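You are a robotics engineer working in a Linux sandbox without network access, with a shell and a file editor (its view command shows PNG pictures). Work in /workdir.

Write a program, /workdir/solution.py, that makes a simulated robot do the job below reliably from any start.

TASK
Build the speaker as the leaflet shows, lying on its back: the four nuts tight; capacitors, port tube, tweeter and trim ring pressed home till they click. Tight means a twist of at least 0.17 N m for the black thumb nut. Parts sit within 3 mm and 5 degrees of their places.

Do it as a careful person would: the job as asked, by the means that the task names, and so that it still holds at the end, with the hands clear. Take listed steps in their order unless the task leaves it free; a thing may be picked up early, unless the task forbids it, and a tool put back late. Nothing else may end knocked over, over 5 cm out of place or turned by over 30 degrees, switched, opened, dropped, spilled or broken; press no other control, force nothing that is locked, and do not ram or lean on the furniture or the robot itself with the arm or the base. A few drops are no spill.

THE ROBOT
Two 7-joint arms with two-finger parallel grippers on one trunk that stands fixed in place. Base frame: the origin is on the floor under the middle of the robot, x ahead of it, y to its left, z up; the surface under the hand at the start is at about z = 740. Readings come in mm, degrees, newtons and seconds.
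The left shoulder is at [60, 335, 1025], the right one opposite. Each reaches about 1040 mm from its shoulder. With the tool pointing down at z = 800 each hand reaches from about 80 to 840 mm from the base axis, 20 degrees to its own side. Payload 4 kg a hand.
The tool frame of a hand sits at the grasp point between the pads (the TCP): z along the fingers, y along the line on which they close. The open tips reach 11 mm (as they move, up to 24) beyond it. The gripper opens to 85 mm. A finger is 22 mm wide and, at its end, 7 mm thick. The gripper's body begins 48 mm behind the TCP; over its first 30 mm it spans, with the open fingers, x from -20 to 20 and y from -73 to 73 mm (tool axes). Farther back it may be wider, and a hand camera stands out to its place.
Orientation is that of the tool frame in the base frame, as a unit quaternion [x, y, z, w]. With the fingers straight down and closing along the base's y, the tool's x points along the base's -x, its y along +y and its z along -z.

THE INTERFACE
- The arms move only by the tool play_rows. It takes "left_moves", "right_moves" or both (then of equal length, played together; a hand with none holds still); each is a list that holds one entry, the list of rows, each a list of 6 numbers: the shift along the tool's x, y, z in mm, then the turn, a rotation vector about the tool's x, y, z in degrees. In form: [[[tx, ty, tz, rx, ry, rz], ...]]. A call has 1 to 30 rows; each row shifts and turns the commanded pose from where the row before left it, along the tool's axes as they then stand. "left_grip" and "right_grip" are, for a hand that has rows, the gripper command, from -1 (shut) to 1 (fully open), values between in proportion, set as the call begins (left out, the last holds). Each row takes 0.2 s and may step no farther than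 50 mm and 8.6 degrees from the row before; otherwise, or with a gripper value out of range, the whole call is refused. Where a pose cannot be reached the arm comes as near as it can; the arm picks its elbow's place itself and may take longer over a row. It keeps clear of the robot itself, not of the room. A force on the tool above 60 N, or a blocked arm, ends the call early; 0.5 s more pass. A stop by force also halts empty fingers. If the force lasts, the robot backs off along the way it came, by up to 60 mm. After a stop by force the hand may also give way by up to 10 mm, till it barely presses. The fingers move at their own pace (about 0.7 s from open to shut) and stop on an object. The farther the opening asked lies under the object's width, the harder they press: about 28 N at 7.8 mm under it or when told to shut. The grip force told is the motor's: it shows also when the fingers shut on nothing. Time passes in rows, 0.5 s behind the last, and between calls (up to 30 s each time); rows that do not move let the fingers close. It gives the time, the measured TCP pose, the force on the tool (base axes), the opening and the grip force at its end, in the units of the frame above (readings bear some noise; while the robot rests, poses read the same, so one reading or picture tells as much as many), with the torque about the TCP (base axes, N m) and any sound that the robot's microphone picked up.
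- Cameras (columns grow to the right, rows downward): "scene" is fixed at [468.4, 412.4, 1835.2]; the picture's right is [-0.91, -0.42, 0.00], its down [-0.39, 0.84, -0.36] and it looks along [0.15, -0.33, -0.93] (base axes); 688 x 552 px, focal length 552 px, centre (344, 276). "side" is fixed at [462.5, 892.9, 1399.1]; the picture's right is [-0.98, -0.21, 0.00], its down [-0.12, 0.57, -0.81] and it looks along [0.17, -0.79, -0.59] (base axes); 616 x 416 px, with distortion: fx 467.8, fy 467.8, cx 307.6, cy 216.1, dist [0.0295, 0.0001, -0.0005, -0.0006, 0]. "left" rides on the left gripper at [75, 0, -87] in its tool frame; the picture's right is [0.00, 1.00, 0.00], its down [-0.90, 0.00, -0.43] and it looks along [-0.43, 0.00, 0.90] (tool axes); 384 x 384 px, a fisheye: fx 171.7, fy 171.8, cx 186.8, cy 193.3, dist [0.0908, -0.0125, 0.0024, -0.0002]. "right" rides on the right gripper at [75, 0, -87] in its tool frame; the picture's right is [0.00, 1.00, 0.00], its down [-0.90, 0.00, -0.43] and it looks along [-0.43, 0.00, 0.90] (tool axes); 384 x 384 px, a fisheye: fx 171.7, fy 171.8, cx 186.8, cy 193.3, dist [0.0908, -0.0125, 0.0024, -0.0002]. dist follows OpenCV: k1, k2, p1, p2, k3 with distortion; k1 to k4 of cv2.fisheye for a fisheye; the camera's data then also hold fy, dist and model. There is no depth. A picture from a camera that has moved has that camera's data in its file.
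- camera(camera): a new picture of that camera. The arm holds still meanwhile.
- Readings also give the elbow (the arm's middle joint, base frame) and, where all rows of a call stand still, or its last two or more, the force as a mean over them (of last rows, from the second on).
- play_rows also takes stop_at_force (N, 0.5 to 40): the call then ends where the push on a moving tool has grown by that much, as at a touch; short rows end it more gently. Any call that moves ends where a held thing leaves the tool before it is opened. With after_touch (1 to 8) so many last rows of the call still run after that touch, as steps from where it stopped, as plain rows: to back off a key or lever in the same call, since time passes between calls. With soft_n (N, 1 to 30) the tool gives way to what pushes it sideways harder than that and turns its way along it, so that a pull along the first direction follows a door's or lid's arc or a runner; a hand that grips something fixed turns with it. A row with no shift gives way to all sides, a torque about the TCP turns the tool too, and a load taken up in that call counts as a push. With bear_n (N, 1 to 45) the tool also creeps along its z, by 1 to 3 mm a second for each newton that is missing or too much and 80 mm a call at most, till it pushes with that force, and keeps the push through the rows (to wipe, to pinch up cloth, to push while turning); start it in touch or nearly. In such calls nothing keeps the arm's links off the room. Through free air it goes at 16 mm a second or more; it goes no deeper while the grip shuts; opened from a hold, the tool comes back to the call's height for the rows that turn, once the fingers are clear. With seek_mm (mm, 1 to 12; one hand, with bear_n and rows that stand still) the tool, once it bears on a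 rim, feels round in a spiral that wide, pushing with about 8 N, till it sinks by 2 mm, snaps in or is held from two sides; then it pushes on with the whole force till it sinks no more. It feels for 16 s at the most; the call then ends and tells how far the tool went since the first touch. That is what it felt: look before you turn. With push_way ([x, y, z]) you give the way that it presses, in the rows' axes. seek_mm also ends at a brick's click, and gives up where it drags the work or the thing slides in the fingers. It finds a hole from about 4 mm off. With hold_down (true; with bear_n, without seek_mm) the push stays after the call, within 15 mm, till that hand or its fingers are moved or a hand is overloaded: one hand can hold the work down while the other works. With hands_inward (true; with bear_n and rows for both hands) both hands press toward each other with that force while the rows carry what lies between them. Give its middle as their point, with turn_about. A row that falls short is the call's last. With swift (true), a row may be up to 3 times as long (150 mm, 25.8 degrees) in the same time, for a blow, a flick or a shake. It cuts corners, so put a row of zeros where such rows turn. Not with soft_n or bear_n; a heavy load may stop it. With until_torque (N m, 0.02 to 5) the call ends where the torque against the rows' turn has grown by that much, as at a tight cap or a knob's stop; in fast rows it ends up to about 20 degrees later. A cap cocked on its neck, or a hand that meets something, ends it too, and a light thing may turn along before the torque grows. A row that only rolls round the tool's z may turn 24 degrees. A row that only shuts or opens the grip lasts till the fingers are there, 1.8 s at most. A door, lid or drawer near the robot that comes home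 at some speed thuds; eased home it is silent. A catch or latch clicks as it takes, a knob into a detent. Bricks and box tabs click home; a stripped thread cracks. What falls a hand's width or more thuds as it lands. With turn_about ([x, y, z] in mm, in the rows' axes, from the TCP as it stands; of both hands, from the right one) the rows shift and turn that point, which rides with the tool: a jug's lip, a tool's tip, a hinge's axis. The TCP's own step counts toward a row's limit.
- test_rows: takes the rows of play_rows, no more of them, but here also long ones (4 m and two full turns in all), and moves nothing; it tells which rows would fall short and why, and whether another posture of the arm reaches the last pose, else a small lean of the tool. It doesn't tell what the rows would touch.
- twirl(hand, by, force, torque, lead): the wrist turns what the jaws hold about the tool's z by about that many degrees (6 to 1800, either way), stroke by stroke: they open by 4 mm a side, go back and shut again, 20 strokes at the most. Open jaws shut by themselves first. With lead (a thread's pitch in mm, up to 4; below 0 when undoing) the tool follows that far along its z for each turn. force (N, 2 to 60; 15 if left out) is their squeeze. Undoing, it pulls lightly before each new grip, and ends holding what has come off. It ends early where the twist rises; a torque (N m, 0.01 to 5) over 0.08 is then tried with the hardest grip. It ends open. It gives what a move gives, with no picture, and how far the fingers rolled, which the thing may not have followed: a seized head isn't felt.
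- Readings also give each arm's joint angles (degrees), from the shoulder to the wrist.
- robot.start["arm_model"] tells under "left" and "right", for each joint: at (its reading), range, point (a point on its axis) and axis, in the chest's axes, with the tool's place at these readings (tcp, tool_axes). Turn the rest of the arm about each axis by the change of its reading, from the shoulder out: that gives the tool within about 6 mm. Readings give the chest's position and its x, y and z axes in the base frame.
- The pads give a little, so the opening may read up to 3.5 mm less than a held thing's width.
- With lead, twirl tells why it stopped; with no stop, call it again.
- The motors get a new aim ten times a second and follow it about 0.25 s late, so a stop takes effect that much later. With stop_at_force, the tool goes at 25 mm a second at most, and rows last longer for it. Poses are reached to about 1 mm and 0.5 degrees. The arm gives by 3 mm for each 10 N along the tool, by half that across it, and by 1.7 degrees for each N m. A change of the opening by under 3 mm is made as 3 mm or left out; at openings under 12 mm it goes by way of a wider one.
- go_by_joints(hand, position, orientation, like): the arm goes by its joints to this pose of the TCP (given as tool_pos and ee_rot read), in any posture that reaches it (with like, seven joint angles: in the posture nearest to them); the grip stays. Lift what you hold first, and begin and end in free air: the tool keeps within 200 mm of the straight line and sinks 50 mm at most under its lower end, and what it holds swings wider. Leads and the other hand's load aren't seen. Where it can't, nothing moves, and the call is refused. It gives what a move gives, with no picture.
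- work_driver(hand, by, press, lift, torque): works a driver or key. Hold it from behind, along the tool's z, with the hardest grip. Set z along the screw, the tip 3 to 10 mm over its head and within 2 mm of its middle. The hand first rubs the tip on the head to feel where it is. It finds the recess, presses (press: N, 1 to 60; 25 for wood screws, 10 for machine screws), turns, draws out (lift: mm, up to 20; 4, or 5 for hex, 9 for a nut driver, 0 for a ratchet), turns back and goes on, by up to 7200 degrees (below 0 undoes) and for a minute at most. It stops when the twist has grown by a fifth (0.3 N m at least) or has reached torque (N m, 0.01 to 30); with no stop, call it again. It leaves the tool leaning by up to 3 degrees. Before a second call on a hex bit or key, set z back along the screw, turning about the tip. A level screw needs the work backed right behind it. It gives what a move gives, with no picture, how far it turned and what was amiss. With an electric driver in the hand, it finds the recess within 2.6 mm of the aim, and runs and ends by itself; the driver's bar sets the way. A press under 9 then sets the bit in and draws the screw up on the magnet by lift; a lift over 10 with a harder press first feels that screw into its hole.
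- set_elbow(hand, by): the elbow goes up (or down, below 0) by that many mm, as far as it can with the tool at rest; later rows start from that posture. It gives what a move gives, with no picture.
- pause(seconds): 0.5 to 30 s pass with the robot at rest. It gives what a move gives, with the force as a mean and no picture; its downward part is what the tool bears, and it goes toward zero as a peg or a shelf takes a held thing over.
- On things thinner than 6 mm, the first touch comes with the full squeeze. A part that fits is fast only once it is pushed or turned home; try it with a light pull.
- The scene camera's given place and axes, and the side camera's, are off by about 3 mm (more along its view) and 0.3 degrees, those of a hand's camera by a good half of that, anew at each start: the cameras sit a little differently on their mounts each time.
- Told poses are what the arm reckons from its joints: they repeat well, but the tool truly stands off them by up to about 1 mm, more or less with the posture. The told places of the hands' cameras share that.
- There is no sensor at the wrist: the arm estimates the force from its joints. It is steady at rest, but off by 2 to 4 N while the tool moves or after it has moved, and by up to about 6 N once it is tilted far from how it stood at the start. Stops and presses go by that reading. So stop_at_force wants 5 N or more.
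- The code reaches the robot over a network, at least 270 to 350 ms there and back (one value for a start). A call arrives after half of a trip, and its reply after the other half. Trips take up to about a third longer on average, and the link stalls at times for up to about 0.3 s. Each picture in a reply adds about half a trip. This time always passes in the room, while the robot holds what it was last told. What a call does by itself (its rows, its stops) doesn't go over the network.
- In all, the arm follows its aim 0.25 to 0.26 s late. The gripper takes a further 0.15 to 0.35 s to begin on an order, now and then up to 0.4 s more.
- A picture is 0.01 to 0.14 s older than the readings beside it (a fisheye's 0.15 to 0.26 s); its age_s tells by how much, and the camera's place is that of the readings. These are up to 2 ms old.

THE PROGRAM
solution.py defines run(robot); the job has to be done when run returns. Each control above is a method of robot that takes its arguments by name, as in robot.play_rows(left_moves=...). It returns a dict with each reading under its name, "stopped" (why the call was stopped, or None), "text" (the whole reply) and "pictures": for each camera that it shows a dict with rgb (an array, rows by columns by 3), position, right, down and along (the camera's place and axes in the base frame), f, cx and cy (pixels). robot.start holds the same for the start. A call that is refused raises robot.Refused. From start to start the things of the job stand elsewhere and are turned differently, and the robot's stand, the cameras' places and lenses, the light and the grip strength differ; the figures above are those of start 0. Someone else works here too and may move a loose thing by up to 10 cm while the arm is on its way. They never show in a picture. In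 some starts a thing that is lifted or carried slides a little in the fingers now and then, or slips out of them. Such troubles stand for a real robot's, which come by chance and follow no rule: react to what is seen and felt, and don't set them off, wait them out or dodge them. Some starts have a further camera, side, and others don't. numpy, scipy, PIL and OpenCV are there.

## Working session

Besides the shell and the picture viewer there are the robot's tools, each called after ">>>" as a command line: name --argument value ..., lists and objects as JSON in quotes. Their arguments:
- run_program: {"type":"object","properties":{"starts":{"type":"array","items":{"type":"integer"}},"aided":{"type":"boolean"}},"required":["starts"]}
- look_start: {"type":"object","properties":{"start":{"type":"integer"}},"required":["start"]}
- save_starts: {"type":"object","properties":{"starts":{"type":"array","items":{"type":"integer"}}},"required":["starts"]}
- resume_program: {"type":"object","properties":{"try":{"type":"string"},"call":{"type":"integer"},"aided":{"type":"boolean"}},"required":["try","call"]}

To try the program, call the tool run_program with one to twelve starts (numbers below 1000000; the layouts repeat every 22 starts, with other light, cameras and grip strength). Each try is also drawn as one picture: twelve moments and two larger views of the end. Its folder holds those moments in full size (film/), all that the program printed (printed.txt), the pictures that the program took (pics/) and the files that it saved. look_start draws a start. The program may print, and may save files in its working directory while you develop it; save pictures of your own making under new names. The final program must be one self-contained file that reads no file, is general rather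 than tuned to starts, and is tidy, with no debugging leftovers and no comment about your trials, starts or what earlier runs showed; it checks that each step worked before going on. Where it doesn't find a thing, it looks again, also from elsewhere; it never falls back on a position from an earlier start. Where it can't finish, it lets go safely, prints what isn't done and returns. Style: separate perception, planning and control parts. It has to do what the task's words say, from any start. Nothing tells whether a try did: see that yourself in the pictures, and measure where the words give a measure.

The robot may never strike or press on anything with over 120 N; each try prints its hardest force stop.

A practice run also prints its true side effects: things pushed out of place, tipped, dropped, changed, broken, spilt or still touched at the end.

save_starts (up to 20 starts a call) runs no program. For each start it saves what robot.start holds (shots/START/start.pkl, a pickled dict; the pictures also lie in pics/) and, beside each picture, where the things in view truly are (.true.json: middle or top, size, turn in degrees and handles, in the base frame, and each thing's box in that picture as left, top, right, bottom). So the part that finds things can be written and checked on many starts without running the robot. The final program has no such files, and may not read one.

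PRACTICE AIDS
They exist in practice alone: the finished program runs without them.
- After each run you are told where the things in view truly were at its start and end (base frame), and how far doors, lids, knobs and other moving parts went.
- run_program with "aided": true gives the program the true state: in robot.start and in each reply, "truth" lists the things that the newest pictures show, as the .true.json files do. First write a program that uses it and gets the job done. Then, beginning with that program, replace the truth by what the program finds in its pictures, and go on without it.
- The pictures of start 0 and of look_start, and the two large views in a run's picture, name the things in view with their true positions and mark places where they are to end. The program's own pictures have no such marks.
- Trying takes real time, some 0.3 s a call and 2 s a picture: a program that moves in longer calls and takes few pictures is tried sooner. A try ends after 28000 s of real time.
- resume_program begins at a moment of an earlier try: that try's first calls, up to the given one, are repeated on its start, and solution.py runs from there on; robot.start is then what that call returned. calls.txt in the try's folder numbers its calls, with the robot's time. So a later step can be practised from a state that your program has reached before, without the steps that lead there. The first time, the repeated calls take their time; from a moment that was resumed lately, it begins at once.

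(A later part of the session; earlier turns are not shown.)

View /workdir/pics/a.png

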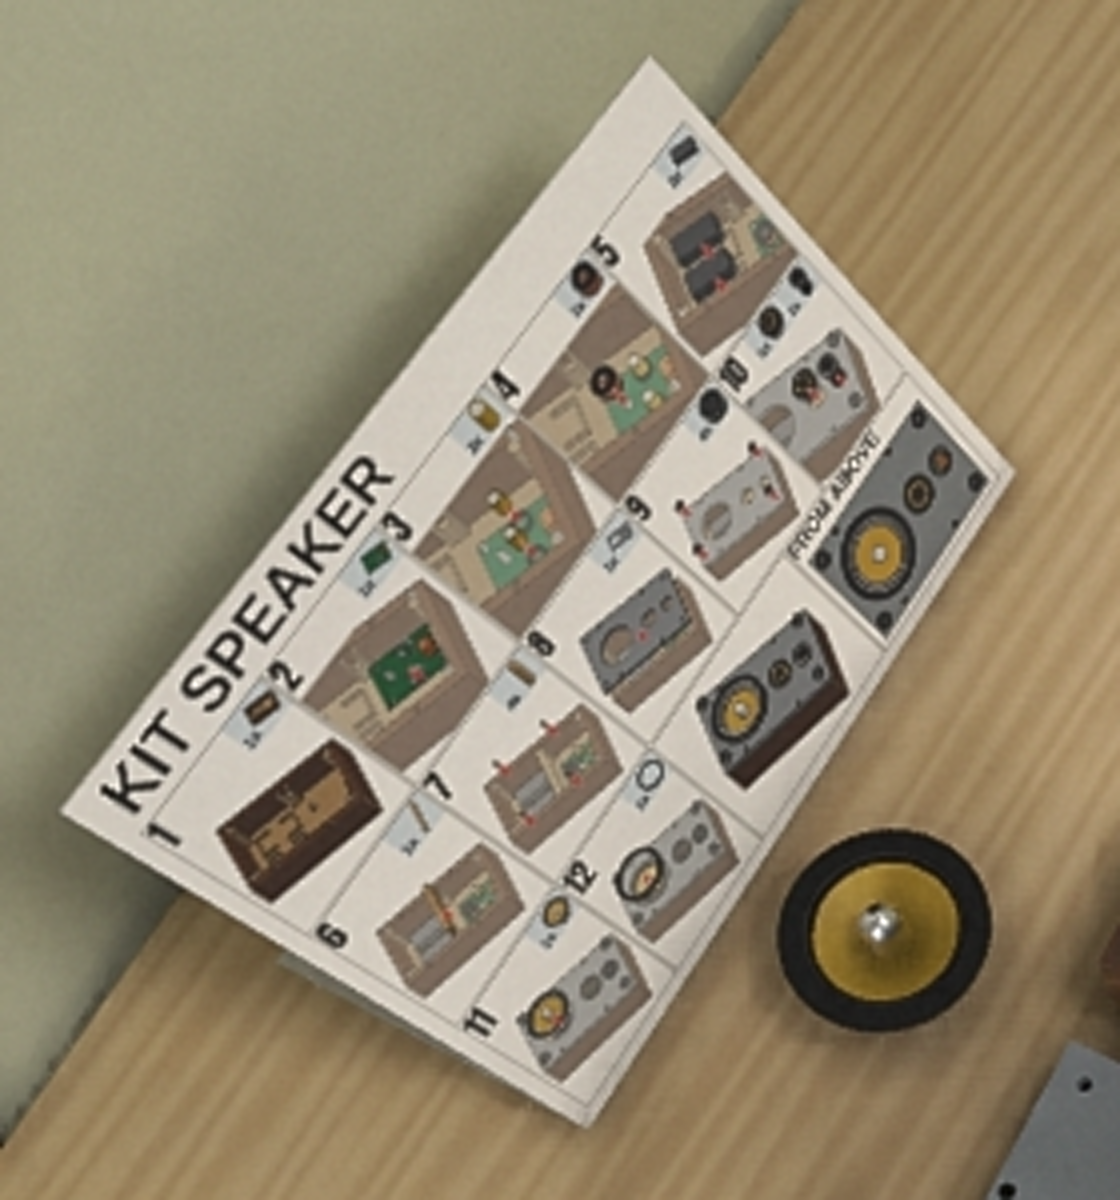

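View /workdir/pics/b.png

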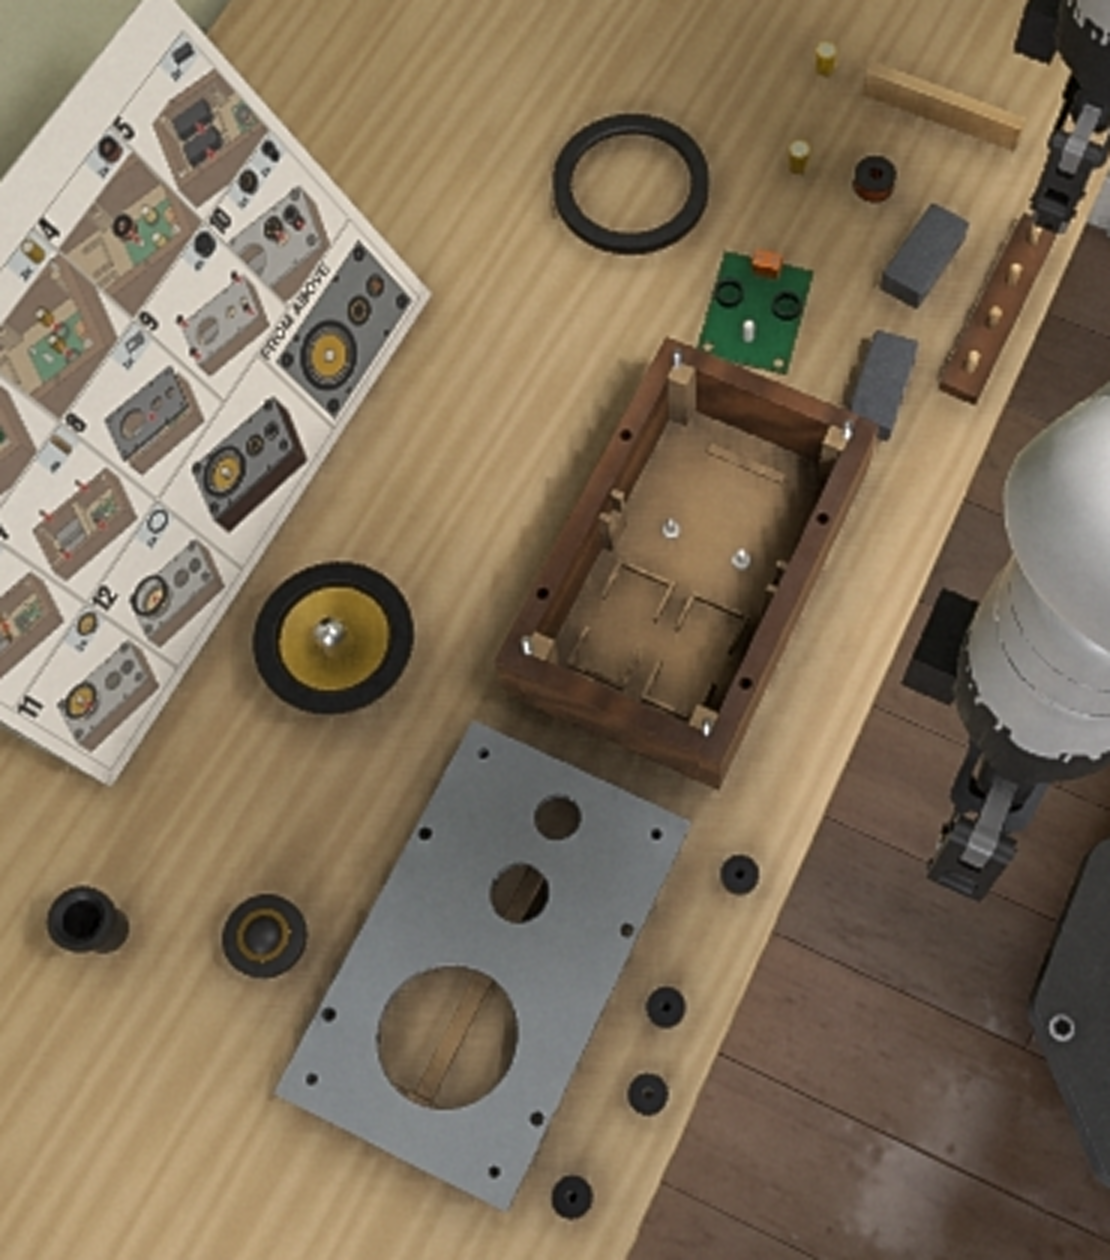

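```bash
cd /workdir; mkdir -p dev; cat > dev/util.py <<'E'
import numpy as np, cv2, pickle, json
def load(n):
    return pickle.load(open('/workdir/shots/%d/start.pkl'%n,'rb'))
def truth(n):
    out=[]
    import glob
    for f in glob.glob('/workdir/shots/%d/pics/*.true.json'%n):
        for t in json.load(open(f))['things']:
            if not any(o['name']==t['name'] and o.get('centre')==t.get('centre') for o in out): out.append(t)
    return out
def project(pic,P):
    P=np.asarray(P,float)
    d=P-np.asarray(pic['position'])
    x=d@np.asarray(pic['right']);y=d@np.asarray(pic['down']);z=d@np.asarray(pic['along'])
    fx=pic['f'];fy=pic.get('fy',fx)
    m=pic.get('model')
    if m=='fisheye':
        r=np.hypot(x,y)+1e-12;th=np.arctan2(r,z);k=pic['dist'];t2=th*th
        td=th*(1+t2*(k[0]+t2*(k[1]+t2*(k[2]+t2*k[3]))))
        a=x/r*td;b=y/r*td
    else:
        a=x/z;b=y/z
        if m=='radial':
            k1,k2,p1,p2,k3=pic['dist'];r2=a*a+b*b;g=1+r2*(k1+r2*(k2+r2*k3))
            a,b=a*g+2*p1*a*b+p2*(r2+2*a*a),b*g+p1*(r2+2*b*b)+2*p2*a*b
    return np.stack([fx*a+pic['cx'],fy*b+pic['cy']],-1)
def ortho(pic,x0,x1,y0,y1,z,res,interp=cv2.INTER_CUBIC):
    # up = +x, left = +y
    xs=np.arange(x1,x0,-res);ys=np.arange(y1,y0,-res)
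    X,Y=np.meshgrid(xs,ys,indexing='ij')
    uv=project(pic,np.stack([X,Y,np.full_like(X,z,dtype=float)],-1)).astype(np.float32)
    return cv2.remap(np.ascontiguousarray(pic['rgb']),uv[...,0],uv[...,1],interp)
def save(name,rgb): cv2.imwrite('/workdir/pics/'+name,np.ascontiguousarray(rgb[...,::-1]) if rgb.ndim==3 else rgb)
def loadpic(path):
    p=json.load(open(path.replace('.png','.json')));p['rgb']=cv2.imread(path)[...,::-1].copy();return p
def grid(ims,cols):
    ims=list(ims)
    while len(ims)%cols: ims.append(np.zeros_like(ims[0]))
    return np.vstack([np.hstack(ims[i:i+cols]) for i in range(0,len(ims),cols)])
E
cd dev; python3 -c "
from util import *
ims=[]
for n in range(24):
    s=load(n);o=ortho(s['pictures']['scene'],400,1100,-650,650,750,2.5)
    cv2.putText(o,str(n),(5,20),0,.7,(255,0,0),2);ims.append(o)
    print(n,s['pictures'].keys(),s['pictures']['scene']['position'],s['pictures']['scene']['rgb'].shape,s['pictures']['scene']['f'],s['pictures']['scene'].get('model'),s['pictures']['left']['f'],s['pictures']['left']['rgb'].shape,s['pictures']['left'].get('model'),s['left_tool_pos'],s['right_tool_pos'])
save('a.png',grid(ims[:12],3));save('b.png',grid(ims[12:],3))
"
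```

```text
0 dict_keys(['scene', 'right', 'left', 'side']) [ 468.4  412.4 1835.2] (552, 688, 3) 552.2 None 171.7 (384, 384, 3) fisheye [421.1, 184.5, 1106.1] [503.6, -203.9, 1006.2]
1 dict_keys(['scene', 'right', 'left', 'side']) [ 365.7  288.7 1830.3] (552, 688, 3) 524.1 None 171.7 (384, 384, 3) fisheye [493.6, 227.3, 1008.6] [499.0, -216.4, 1026.7]
2 dict_keys(['scene', 'right', 'left', 'side']) [ 892.1  100.9 1847.2] (552, 688, 3) 600.5 None 171.7 (384, 384, 3) fisheye [512.4, 181.5, 1027.0] [491.3, -232.9, 1048.7]
3 dict_keys(['scene', 'right', 'left', 'side']) [ 291.8  222.8 2195.5] (552, 688, 3) 726.8 None 171.7 (384, 384, 3) fisheye [436.1, 147.0, 1099.6] [505.9, -198.2, 1031.4]
4 dict_keys(['scene', 'right', 'left', 'side']) [ 452.   -15.7 1829. ] (552, 688, 3) 617.7 None 171.7 (384, 384, 3) fisheye [423.0, 180.0, 1091.4] [425.0, -175.2, 1088.6]
5 dict_keys(['scene', 'right', 'left', 'side']) [ 225.4  295.7 2145.5] (552, 688, 3) 755.3 None 171.7 (384, 384, 3) fisheye [427.4, 170.0, 1092.6] [431.4, -157.7, 1067.9]
6 dict_keys(['scene', 'right', 'left', 'side']) [ 444.3 -501.8 1704.8] (552, 688, 3) 552.1 None 171.7 (384, 384, 3) fisheye [434.1, 152.3, 1065.0] [412.1, -204.4, 1097.3]
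7 dict_keys(['scene', 'right', 'left', 'side']) [ 326.4 -282.7 2175.6] (552, 688, 3) 734.3 None 171.7 (384, 384, 3) fisheye [412.4, 203.6, 1103.2] [435.3, -148.8, 1067.4]
8 dict_keys(['scene', 'right', 'left', 'side']) [ 462.    91.7 1899.8] (552, 688, 3) 693.1 None 171.7 (384, 384, 3) fisheye [430.0, 161.1, 1054.3] [416.5, -195.3, 1110.1]
9 dict_keys(['scene', 'right', 'left', 'side']) [ 472.8  358.9 1813.3] (552, 688, 3) 536.9 None 171.7 (384, 384, 3) fisheye [504.5, 201.6, 1048.9] [506.2, -198.0, 1030.3]
10 dict_keys(['scene', 'right', 'left', 'side']) [ 364.5  306.9 1808.9] (552, 688, 3) 564.4 None 171.7 (384, 384, 3) fisheye [492.8, 229.1, 1025.8] [416.0, -194.5, 1080.5]
11 dict_keys(['scene', 'right', 'left', 'side']) [ 362.5  356.1 2170.4] (552, 688, 3) 738.9 None 171.7 (384, 384, 3) fisheye [514.8, 173.2, 1027.8] [505.7, -199.4, 1012.0]
12 dict_keys(['scene', 'right', 'left', 'side']) [ 430.3  220.  1877.6] (552, 688, 3) 605.0 None 171.7 (384, 384, 3) fisheye [500.5, 212.4, 1012.6] [476.7, -260.9, 1010.1]
13 dict_keys(['scene', 'right', 'left', 'side']) [ 428.2   15.5 1858. ] (552, 688, 3) 625.0 None 171.7 (384, 384, 3) fisheye [520.1, 157.6, 1037.0] [492.8, -229.0, 1007.1]
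14 dict_keys(['scene', 'right', 'left', 'side']) [ 635.6  156.1 2234.6] (552, 688, 3) 758.3 None 171.7 (384, 384, 3) fisheye [496.2, 222.2, 1027.5] [434.1, -148.6, 1102.2]
15 dict_keys(['scene', 'right', 'left', 'side']) [ 464.1  338.  1822.3] (552, 688, 3) 543.7 None 171.7 (384, 384, 3) fisheye [507.0, 196.6, 1016.2] [503.2, -206.8, 1035.3]
16 dict_keys(['scene', 'right', 'left', 'side']) [ 466.6  260.5 1850.2] (552, 688, 3) 535.5 None 171.7 (384, 384, 3) fisheye [505.8, 199.8, 1023.6] [493.0, -228.2, 1032.0]
17 dict_keys(['scene', 'right', 'left', 'side']) [ 454.8  114.  1872.7] (552, 688, 3) 631.6 None 171.7 (384, 384, 3) fisheye [433.3, 154.6, 1093.1] [479.1, -257.7, 1083.2]
18 dict_keys(['scene', 'right', 'left', 'side']) [ 325.9  425.7 2141.4] (552, 688, 3) 689.7 None 171.7 (384, 384, 3) fisheye [406.6, 214.5, 1090.4] [513.2, -179.2, 1004.5]
19 dict_keys(['scene', 'right', 'left', 'side']) [ 885.4 -193.4 1824.6] (552, 688, 3) 586.2 None 171.7 (384, 384, 3) fisheye [435.9, 144.4, 1089.0] [485.8, -244.3, 1000.9]
20 dict_keys(['scene', 'right', 'left', 'side']) [ 777.2  -22.4 1899.2] (552, 688, 3) 646.7 None 171.7 (384, 384, 3) fisheye [499.0, 216.7, 1039.1] [503.7, -204.8, 1002.5]
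21 dict_keys(['scene', 'right', 'left', 'side']) [ 312.3  478.7 2139.8] (552, 688, 3) 758.3 None 171.7 (384, 384, 3) fisheye [505.1, 201.3, 1021.1] [432.9, -153.2, 1089.6]
22 dict_keys(['scene', 'right', 'left', 'side']) [ 677.4   24.4 1916.6] (552, 688, 3) 638.5 None 171.7 (384, 384, 3) fisheye [423.1, 181.4, 1083.3] [480.2, -254.2, 1023.3]
23 dict_keys(['scene', 'right', 'left', 'side']) [ 454.4  -92.5 1872.4] (552, 688, 3) 619.9 None 171.7 (384, 384, 3) fisheye [424.6, 175.4, 1063.1] [416.7, -195.4, 1087.3]
```

View /workdir/pics/a.png

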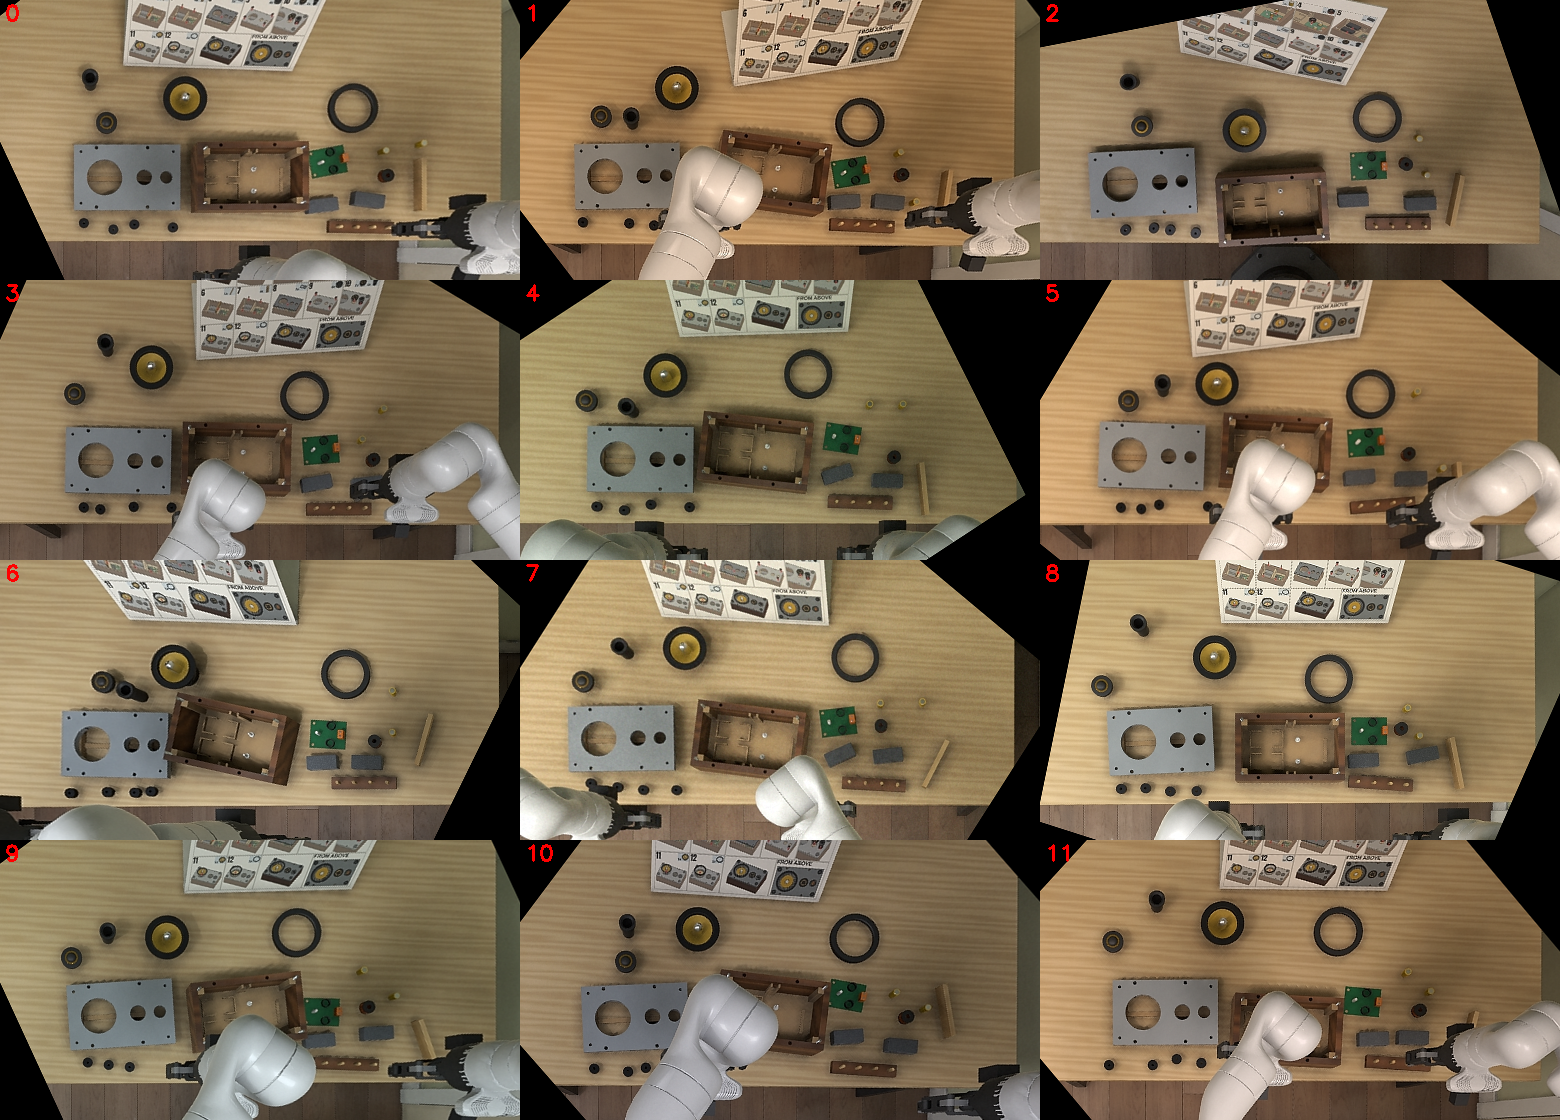

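View /workdir/pics/b.png

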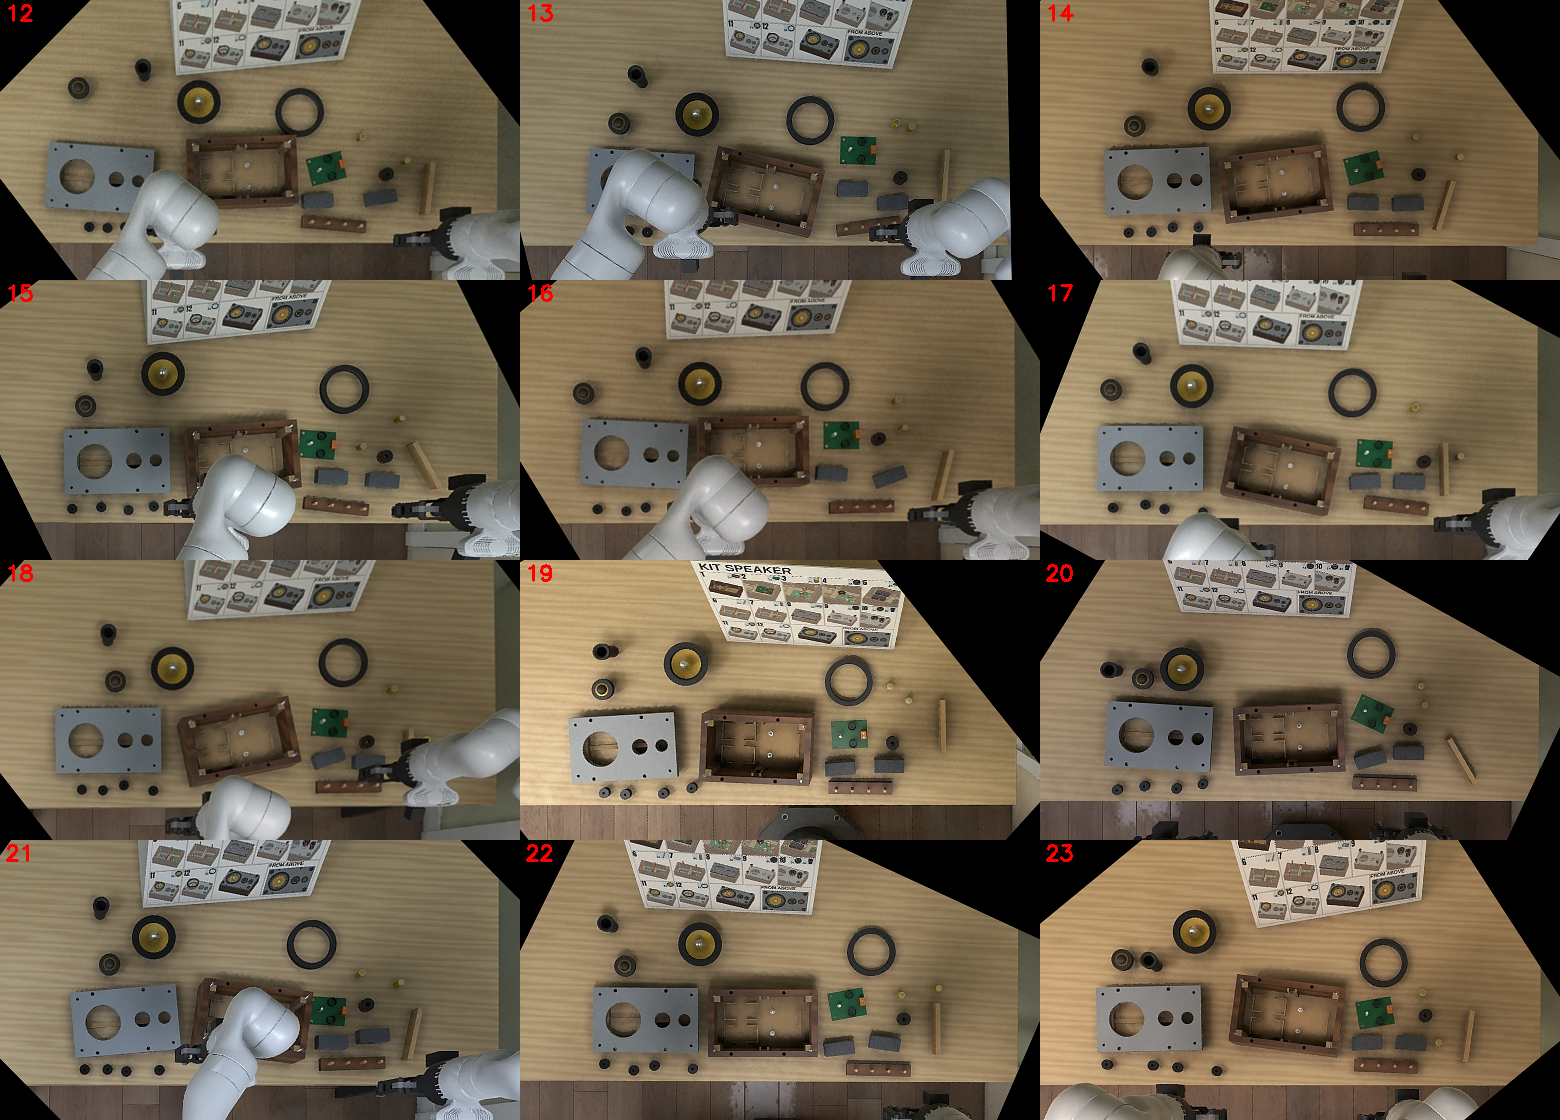

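```bash
cd /workdir; cat > dev/base.py <<'E'
import numpy as np, cv2, pickle
from scipy.spatial.transform import Rotation as Rot

def down(yaw=0.0, pitch=0.0):
    return Rot.from_euler('z', yaw, degrees=True).as_matrix() @ np.diag([-1.,1,-1]) @ Rot.from_euler('y', pitch, degrees=True).as_matrix()

class Arm:
    def __init__(s, robot, side):
        s.robot, s.side = robot, side
        s.take(robot.start); s.cp, s.cR = s.p.copy(), s.R.copy()
    def take(s, r):
        s.last = r
        if s.side+'_tool_pos' in r:
            s.p = np.array(r[s.side+'_tool_pos']); s.R = Rot.from_quat(r[s.side+'_ee_rot']).as_matrix()
            s.F = np.array(r[s.side+'_force']); s.opening = r[s.side+'_opening']
        return r
    def rows(s, p, R, step, turn=8.0):
        d = np.array(p,float)-s.cp; rv = Rot.from_matrix(s.cR.T@R).as_rotvec()
        n = int(max(1, np.ceil(np.linalg.norm(d)/step), np.ceil(np.degrees(np.linalg.norm(rv))/turn)))
        out=[]; Rc=s.cR
        for i in range(n):
            out.append([*map(float,Rc.T@d/n), *map(float,np.degrees(rv)/n)]); Rc = Rc@Rot.from_rotvec(rv/n).as_matrix()
        s.cp, s.cR = np.array(p,float), R
        return out
    def play(s, rows, grip=None, **kw):
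        for i in range(0,len(rows),30):
            a = {s.side+'_moves':[rows[i:i+30]]}
            if grip is not None: a[s.side+'_grip']=grip/42.5-1
            r = s.take(s.robot.play_rows(**a, **kw))
            if r['stopped']: print('STOP', r['stopped']); break
        return r
    def move(s, p, R=None, step=40, grip=None, sync=True, **kw):
        if sync: s.cp, s.cR = s.p.copy(), s.R.copy()
        R = s.cR if R is None else R
        r = s.play(s.rows(p,R,step), grip, **kw)
        print(s.side,'to',np.round(p,1),'err',np.round(s.p-p,2),np.round(Rot.from_matrix(s.R@R.T).as_rotvec(degrees=True),2),'F',s.F,'open',s.opening,'t',r['clock'])
        return r
    def grip(s, w):
        return s.play([[0]*6], w)
    def look(s):
        r = s.robot.camera(camera=s.side); return r
E
cat dev/base.py - > solution.py <<'E'

def run(robot):
    L=Arm(robot,'left');R=Arm(robot,'right')
    print(robot.start.get('truth'))
    print([a for a in dir(robot) if not a.startswith('_')])
    r=R.move([520,-350,1000],down())
    print(r['text']); print(r.keys(), r['pictures'].keys())
    r=L.move([800,80,1020],down(0,-25))
    r=L.look(); print(r['text'], r.keys())
    L.move([900,200,980],down(0,-25)); L.look()
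    L.move([900,80,980],down(0,-25)); L.look()
    L.move([900,-20,980],down(0,-25)); L.look()
    L.move([660,45,950],down()); L.look()
    L.move([660,45,880],down()); L.look()
    L.move([660,100,860],down(0,15)); L.look()
    L.move([660,-10,860],down(0,15)); L.look()
    L.move([660,336,900],down()); L.look()
    L.move([780,380,850],down()); L.look()
    L.move([860,420,850],down()); L.look()
    L.move([800,200,850],down()); L.look()
    L.move([530,300,850],down());
    L.move([530,340,790],down()); L.look()
    L.move([500,400,1000],down())
    R.move([686,-166,880],down());R.look()
    R.move([690,-190,820],down(0,10));R.look()
    R.move([680,-300,800],down(0));R.look()
    R.move([530,-244,810],down(0));r=R.look()
    print(r.get('truth'))
    R.grip(0);R.look()
    R.move([500,-400,1000],down())
    r=robot.camera(camera='scene')
    print(r.get('truth'))
E
```

```text
(no output)
```

>>> run_program --starts '[0]' --aided true

```text
start 0: the program ran to its end; ended at 59 s after 41 calls; force stops 0; side effects: none; picture: runs/004_start0/film.png
truly, at the start (base frame, mm): speaker cabinet middle [640.0, 45.0, 787.0], turned -90.0 degrees; crossover board middle [686.0, -166.0, 750.0], turned -79.0 degrees; copper coil middle [650.0, -307.0, 748.0], turned -68.0 degrees; damping pad middle [576.0, -145.0, 752.0], turned -83.0 degrees; damping pad middle [589.0, -258.0, 752.0], turned -98.0 degrees; cross brace middle [626.0, -386.0, 755.0], turned -89.0 degrees; dowel middle [523.0, -184.0, 759.0], turned -91.0 degrees; dowel middle [522.0, -224.0, 759.0], turned -91.0 degrees; dowel middle [522.0, -264.0, 759.0], turned -91.0 degrees; speaker baffle middle [645.0, 336.0, 760.0], turned -90.0 degrees; woofer middle [830.0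, 198.0, 773.0], turned -85.0 degrees; yellow capacitor middle [709.0, -297.0, 752.0], turned -87.0 degrees; yellow capacitor middle [727.0, -390.0, 752.0], turned -84.0 degrees; black thumb nut middle [534.0, 443.0, 747.0], turned -78.0 degrees; black thumb nut middle [518.0, 369.0, 747.0], turned -93.0 degrees; black thumb nut middle [523.0, 221.0, 747.0], turned -90.0 degrees
truly, at the end (base frame, mm): speaker cabinet middle [640.0, 45.0, 787.0], turned -90.0 degrees; crossover board middle [686.0, -166.0, 750.0], turned -79.0 degrees; copper coil middle [650.0, -307.0, 748.0], turned -68.0 degrees; damping pad middle [576.0, -145.0, 752.0], turned -83.0 degrees; damping pad middle [589.0, -258.0, 752.0], turned -98.0 degrees; cross brace middle [626.0, -386.0, 755.0], turned -89.0 degrees; dowel middle [523.0, -184.0, 759.0], turned -91.0 degrees; dowel middle [522.0, -224.0, 759.0], turned -91.0 degrees; dowel middle [522.0, -264.0, 759.0], turned -91.0 degrees; speaker baffle middle [645.0, 336.0, 760.0], turned -90.0 degrees; woofer middle [830.0, 198.0, 773.0], turned -85.0 degrees; yellow capacitor middle [709.0, -297.0, 752.0], turned -87.0 degrees; yellow capacitor middle [727.0, -390.0, 752.0], turned -84.0 degrees; black thumb nut middle [534.0, 443.0, 747.0], turned -78.0 degrees; black thumb nut middle [518.0, 369.0, 747.0], turned -93.0 degrees; black thumb nut middle [523.0, 221.0, 747.0], turned -90.0 degrees
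ck thumb nut', 'centre': [518.0, 369.0, 747.0], 'size': [23.0, 23.0, 14.0], 'yaw': -93.0, 'tilt': 0, 'foot_top_z': [740.0, 754.0]}]
right to [ 500 -400 1000] err [-1.2  0.   0.3] [ 0.34  0.11 -0.11] F [ 0.9  0.3 -0.4] open 0.0 t 58.2
[{'name': 'speaker cabinet', 'centre': [640.0, 45.0, 787.0], 'size': [260.0, 160.0, 95.0], 'yaw': -90.0, 'tilt': 0, 'foot_top_z': [740.0, 835.0]}, {'name': 'crossover board', 'centre': [686.0, -166.0, 750.0], 'size': [90.0, 70.0, 21.0], 'yaw': -79.0, 'tilt': 0, 'foot_top_z': [740.0, 761.0]}, {'name': 'copper coil', 'centre': [650.0, -307.0, 748.0], 'size': [30.0, 30.0, 16.0], 'yaw': -68.0, 'tilt': 0, 'foot_top_z': [740.0, 756.0]}, {'name': 'damping pad', 'centre': [576.0, -145.0, 752.0], 'size': [75.0, 34.0, 25.0], 'yaw': -83.0, 'tilt': 0, 'foot_top_z': [740.0, 765.0]}, {'name': 'damping pad', 'centre': [589.0, -258.0, 752.0], 'size': [75.0, 34.0, 25.0], 'yaw': -98.0, 'tilt': 0, 'foot_top_z': [740.0, 765.0]}, {'name': 'cross brace', 'centre': [626.0, -386.0, 755.0], 'size': [12.0, 128.0, 30.0], 'yaw': -89.0, 'tilt': 0, 'foot_top_z': [740.0, 770.0]}, {'name': 'dowel', 'centre': [523.0, -184.0, 759.0], 'size': [8.0, 8.0, 30.0], 'yaw': -91.0, 'tilt': 0, 'foot_top_z': [744.0, 774.0]}, {'name': 'dowel', 'centre': [522.0, -224.0, 759.0], 'size': [8.0, 8.0, 30.0], 'yaw': -91.0, 'tilt': 0, 'foot_top_z': [744.0, 774.0]}, {'name': 'dowel', 'centre': [522.0, -264.0, 759.0], 'size': [8.0, 8.0, 30.0], 'yaw': -91.0, 'tilt': 0, 'foot_top_z': [744.0, 774.0]}, {'name': 'dowel', 'centre': [521.0, -304.0, 759.0], 'size': [8.0, 8.0, 30.0], 'yaw': -91.0, 'tilt': 0, 'foot_top_z': [744.0, 774.0]}, {'name': 'speaker baffle', 'centre': [645.0, 336.0, 760.0], 'size': [260.0, 160.0, 12.0], 'yaw': -90.0, 'tilt': 0, 'foot_top_z': [754.0, 766.0]}, {'name': 'woofer', 'centre':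 [830.0, 198.0, 773.0], 'size': [104.0, 104.0, 67.0], 'yaw': -85.0, 'tilt': 0, 'foot_top_z': [740.0, 807.0]}, {'name': 'yellow capacitor', 'centre': [709.0, -297.0, 752.0], 'size': [16.0, 16.0, 24.0], 'yaw': -87.0, 'tilt': 0, 'foot_top_z': [740.0, 764.0]}, {'name': 'yellow capacitor', 'centre': [727.0, -390.0, 752.0], 'size': [16.0, 16.0, 24.0], 'yaw': -84.0, 'tilt': 0, 'foot_top_z': [740.0, 764.0]}, {'name': 'black thumb nut', 'centre': [534.0, 443.0, 747.0], 'size': [23.0, 23.0, 14.0], 'yaw': -78.0, 'tilt': 0, 'foot_top_z': [740.0, 754.0]}, {'name': 'black thumb nut', 'centre': [518.0, 369.0, 747.0], 'size': [23.0, 23.0, 14.0], 'yaw': -93.0, 'tilt': 0, 'foot_top_z': [740.0, 754.0]}]
```

```bash
cd /workdir; cut -c1-400 runs/004_start0/printed.txt; ls runs/004_start0 runs/004_start0/pics runs/004_start0/film; head -5 runs/004_start0/calls.txt | cut -c1-300
```

```text
[{'name': 'speaker cabinet', 'centre': [640.0, 45.0, 787.0], 'size': [260.0, 160.0, 95.0], 'yaw': -90.0, 'tilt': 0, 'foot_top_z': [740.0, 835.0]}, {'name': 'crossover board', 'centre': [686.0, -166.0, 750.0], 'size': [90.0, 70.0, 21.0], 'yaw': -79.0, 'tilt': 0, 'foot_top_z': [740.0, 761.0]}, {'name': 'copper coil', 'centre': [650.0, -307.0, 748.0], 'size': [30.0, 30.0, 16.0], 'yaw': -68.0, 'tilt':
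['Refused', 'start']
right to [ 520 -350 1000] err [-0.5 -0.1 -0.7] [0.34 0.   0.11] F [-0.1 -0.2 -1.6] open 85.1 t 1.5
clock: 1.5
left_tool_pos: [421.1, 184.6, 1106.1]
left_ee_rot: [0.0, 1.0, -0.001, 0.0]
left_force: [0.1, -0.3, 0.2]
left_torque: [0.04, 0.0, -0.02]
left_opening: 85.1
left_grasp_force: 0.1
left_joint angles: [-0.6, 12.3, -28.6, 83.1, 5.8, 86.0, 152.2]
left_elbow: [146.9, 336.8, 1435.8]
right_tool_pos: [519.5, -350.1, 999.3]
right_ee_rot: [-0.001, 1.0, 0.003, 0.0]
right_force: [-0.1, -0.2, -1.6]
right_torque: [0.15, -0.01, 0.03]
right_opening: 85.1
right_grasp_force: 0.1
right_joint angles: [-33.3, 30.8, -49.3, 85.2, 23.5, 74.7, 161.9]
right_elbow: [233.1, -452.8, 1389.0]
right joints allow a turn about the tool's z of: [360.0, -50.0]
chest position: [0.0, -0.2, 1024.8]
chest axes: [[1.0, 0.0, 0.0], [0.0, 1.0, 0.0], [0.0, 0.0, 1.0]]
dict_keys(['stopped', 'text', 'clock', 'left_tool_pos', 'left_ee_rot', 'left_force', 'left_torque', 'left_opening', 'left_grasp_force', 'left_joint angles', 'left_elbow', 'right_tool_pos', 'right_ee_rot', 'right_force', 'right_torque', 'right_opening', 'right_grasp_force', 'right_joint angles', 'right_elbow', "right joints allow a turn about the tool's z of", 'chest position', 'chest axes', 'truth
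left to [ 800   80 1020] err [0.7 0.8 0.5] [-0.05  0.18  0.22] F [-0.2 -0.2 -1.2] open 85.1 t 5.3
taken dict_keys(['stopped', 'text', 'taken', 'truth', 'pictures'])
left to [900 200 980] err [-35.5 -39.4  12.2] [ 0.02 -0.54 -0.11] F [1.  1.3 0.3] open 85.1 t 8.1
left to [900  80 980] err [-34.5  76.3  11.5] [-0.11 -0.77 -0.02] F [ 0.3  1.6 -0.3] open 85.1 t 10.7
left to [900 -20 980] err [-34.7 165.2   9.8] [-0.11 -1.13 -0.02] F [-0.3  0.3 -0.9] open 85.1 t 12.6
left to [660  45 950] err [-0.4  0.4  0. ] [-0.11 -0.11 -0.23] F [ 2.  0. -1.] open 85.1 t 15.5
left to [660  45 880] err [ 0.4 -0.3  0.3] [ 0.   -0.11 -0.23] F [ 2.   0.3 -1.1] open 85.1 t 17.1
left to [660 100 860] err [-0.3  0.   0.2] [0.14 0.06 0.21] F [ 2.3  1.1 -0.5] open 85.1 t 19.4
left to [660 -10 860] err [-1.2 92.6 -0.4] [0.03 0.06 0.23] F [ 0.6  0.8 -0.3] open 85.1 t 20.9
left to [660 336 900] err [-0.2 -0.1  0. ] [-0.23  0.   -0.11] F [ 1.3 -0.1 -0.2] open 85.1 t 24.3
left to [780 380 850] err [-2.1 -0.6 -0.8] [ 0.34 -0.34  0.23] F [ 2.7  0.7 -0.1] open 85.1 t 29.7
left to [860 420 850] err [-82.1 -40.4  -0.9] [ 0.23 -0.34  0.23] F [3.1 0.9 0. ] open 85.1 t 31.2
left to [800 200 850] err [-14.5 106.9  -0.6] [ 0.46 -0.57  0.23] F [0.4 1.6 0. ] open 85.1 t 34.1
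left to [530 300 850] err [ 0.7  0.  -0.3] [ 0.23 -0.11 -0.23] F [ 3.   0.8 -0.4] open 85.1 t 38.3
left to [530 340 790] err [-0.5 -0.1 -0.4] [-0.23  0.    0.23] F [ 1.1 -0.2  0.1] open 85.1 t 39.7
left to [ 500  400 1000] err [ 0.6 -0.8  0.1] [-0.11  0.    0.23] F [ 0.2 -0.5 -0.9] open 85.1 t 43.0
right to [ 686 -166  880] err [ 0.8 -0.2 -1.4] [-0.46  0.46  0.  ] F [ 1.4 -0.5  2. ] open 85.1 t 45.3
right to [ 690 -190  820] err [0.  0.  1.1] [ 0.32 -0.71 -0.26] F [-0.6 -0.3  1.6] open 85.1 t 47.0
right to [ 680 -300  800] err [ 0.9  0.1 -0.7] [-0.23  0.34 -0.11] F [ 1.3 -1.3 -0.7] open 85.1 t 49.6
right to [ 530 -244  810] err [ 0.1 -0.9 -0.2] [ 0.   -0.11  0.34] F [ 1.2 -1.   1.1] open 85.1 t 53.0
[{'name': 'speaker cabinet', 'centre': [640.0, 45.0, 787.0], 'size': [260.0, 160.0, 95.0], 'yaw': -90.0, 'tilt': 0, 'foot_top_z': [740.0, 835.0]}, {'name': 'crossover board', 'centre': [686.0, -166.0, 750.0], 'size': [90.0, 70.0, 21.0], 'yaw': -79.0, 'tilt': 0, 'foot_top_z': [740.0, 761.0]}, {'name': 'copper coil', 'centre': [650.0, -307.0, 748.0], 'size': [30.0, 30.0, 16.0], 'yaw': -68.0, 'tilt':
right to [ 500 -400 1000] err [-1.2  0.   0.3] [ 0.34  0.11 -0.11] F [ 0.9  0.3 -0.4] open 0.0 t 58.2
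[{'name': 'speaker cabinet', 'centre': [640.0, 45.0, 787.0], 'size': [260.0, 160.0, 95.0], 'yaw': -90.0, 'tilt': 0, 'foot_top_z': [740.0, 835.0]}, {'name': 'crossover board', 'centre': [686.0, -166.0, 750.0], 'size': [90.0, 70.0, 21.0], 'yaw': -79.0, 'tilt': 0, 'foot_top_z': [740.0, 761.0]}, {'name': 'copper coil', 'centre': [650.0, -307.0, 748.0], 'size': [30.0, 30.0, 16.0], 'yaw': -68.0, 'tilt':
runs/004_start0:
calls.txt
film
film.png
pics
printed.txt
solution.py

runs/004_start0/film:
00_0s.png
01_5s.png
02_11s.png
03_16s.png
04_21s.png
05_30s.png
06_38s.png
07_45s.png
08_53s.png
09_58s.png
10_59s.png
11_59s.png

runs/004_start0/pics:
000_left.json
000_left.png
000_right.json
000_right.png
000_scene.json
000_scene.png
000_side.json
000_side.png
004_left.json
004_left.png
006_left.json
006_left.png
009_left.json
009_left.png
011_left.json
011_left.png
013_left.json
013_left.png
016_left.json
016_left.png
018_left.json
018_left.png
021_left.json
021_left.png
023_left.json
023_left.png
026_left.json
026_left.png
028_left.json
028_left.png
030_left.json
030_left.png
034_left.json
034_left.png
038_right.json
038_right.png
040_right.json
040_right.png
042_right.json
042_right.png
045_right.json
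045_right.png
047_right.json
047_right.png
050_scene.json
050_scene.png
1 1.5 s play_rows
2 5.3 s play_rows
3 5.7 s camera
4 8.1 s play_rows
5 8.4 s camera
```

View /workdir/runs/004_start0/film.png

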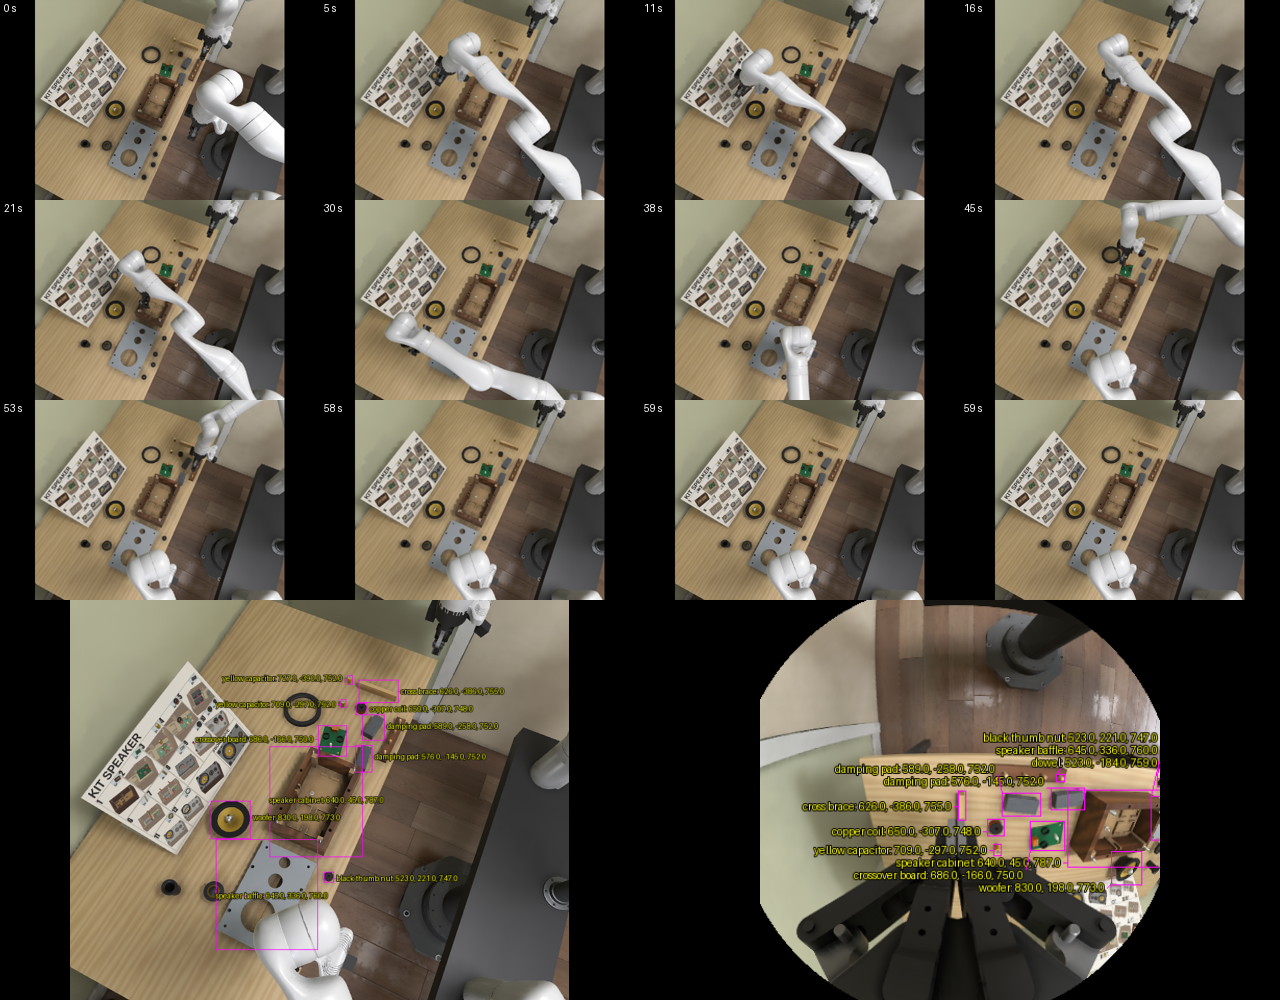

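```bash
cd /workdir/dev; python3 -c "
from util import *
import glob
fs=sorted(glob.glob('../runs/004_start0/pics/*.png'))[4:-1]
ims=[]
for f in fs:
    im=cv2.resize(loadpic(f)['rgb'],None,fx=2,fy=2,interpolation=cv2.INTER_CUBIC);cv2.putText(im,f[-13:],(5,20),0,.7,(255,0,0),2);ims.append(im)
print(len(ims))
save('a.png',grid([ims[i] for i in (2,5,6,8)],2));save('b.png',grid([ims[i] for i in (12,14,15,17)],2))
"
```

```text
18
```

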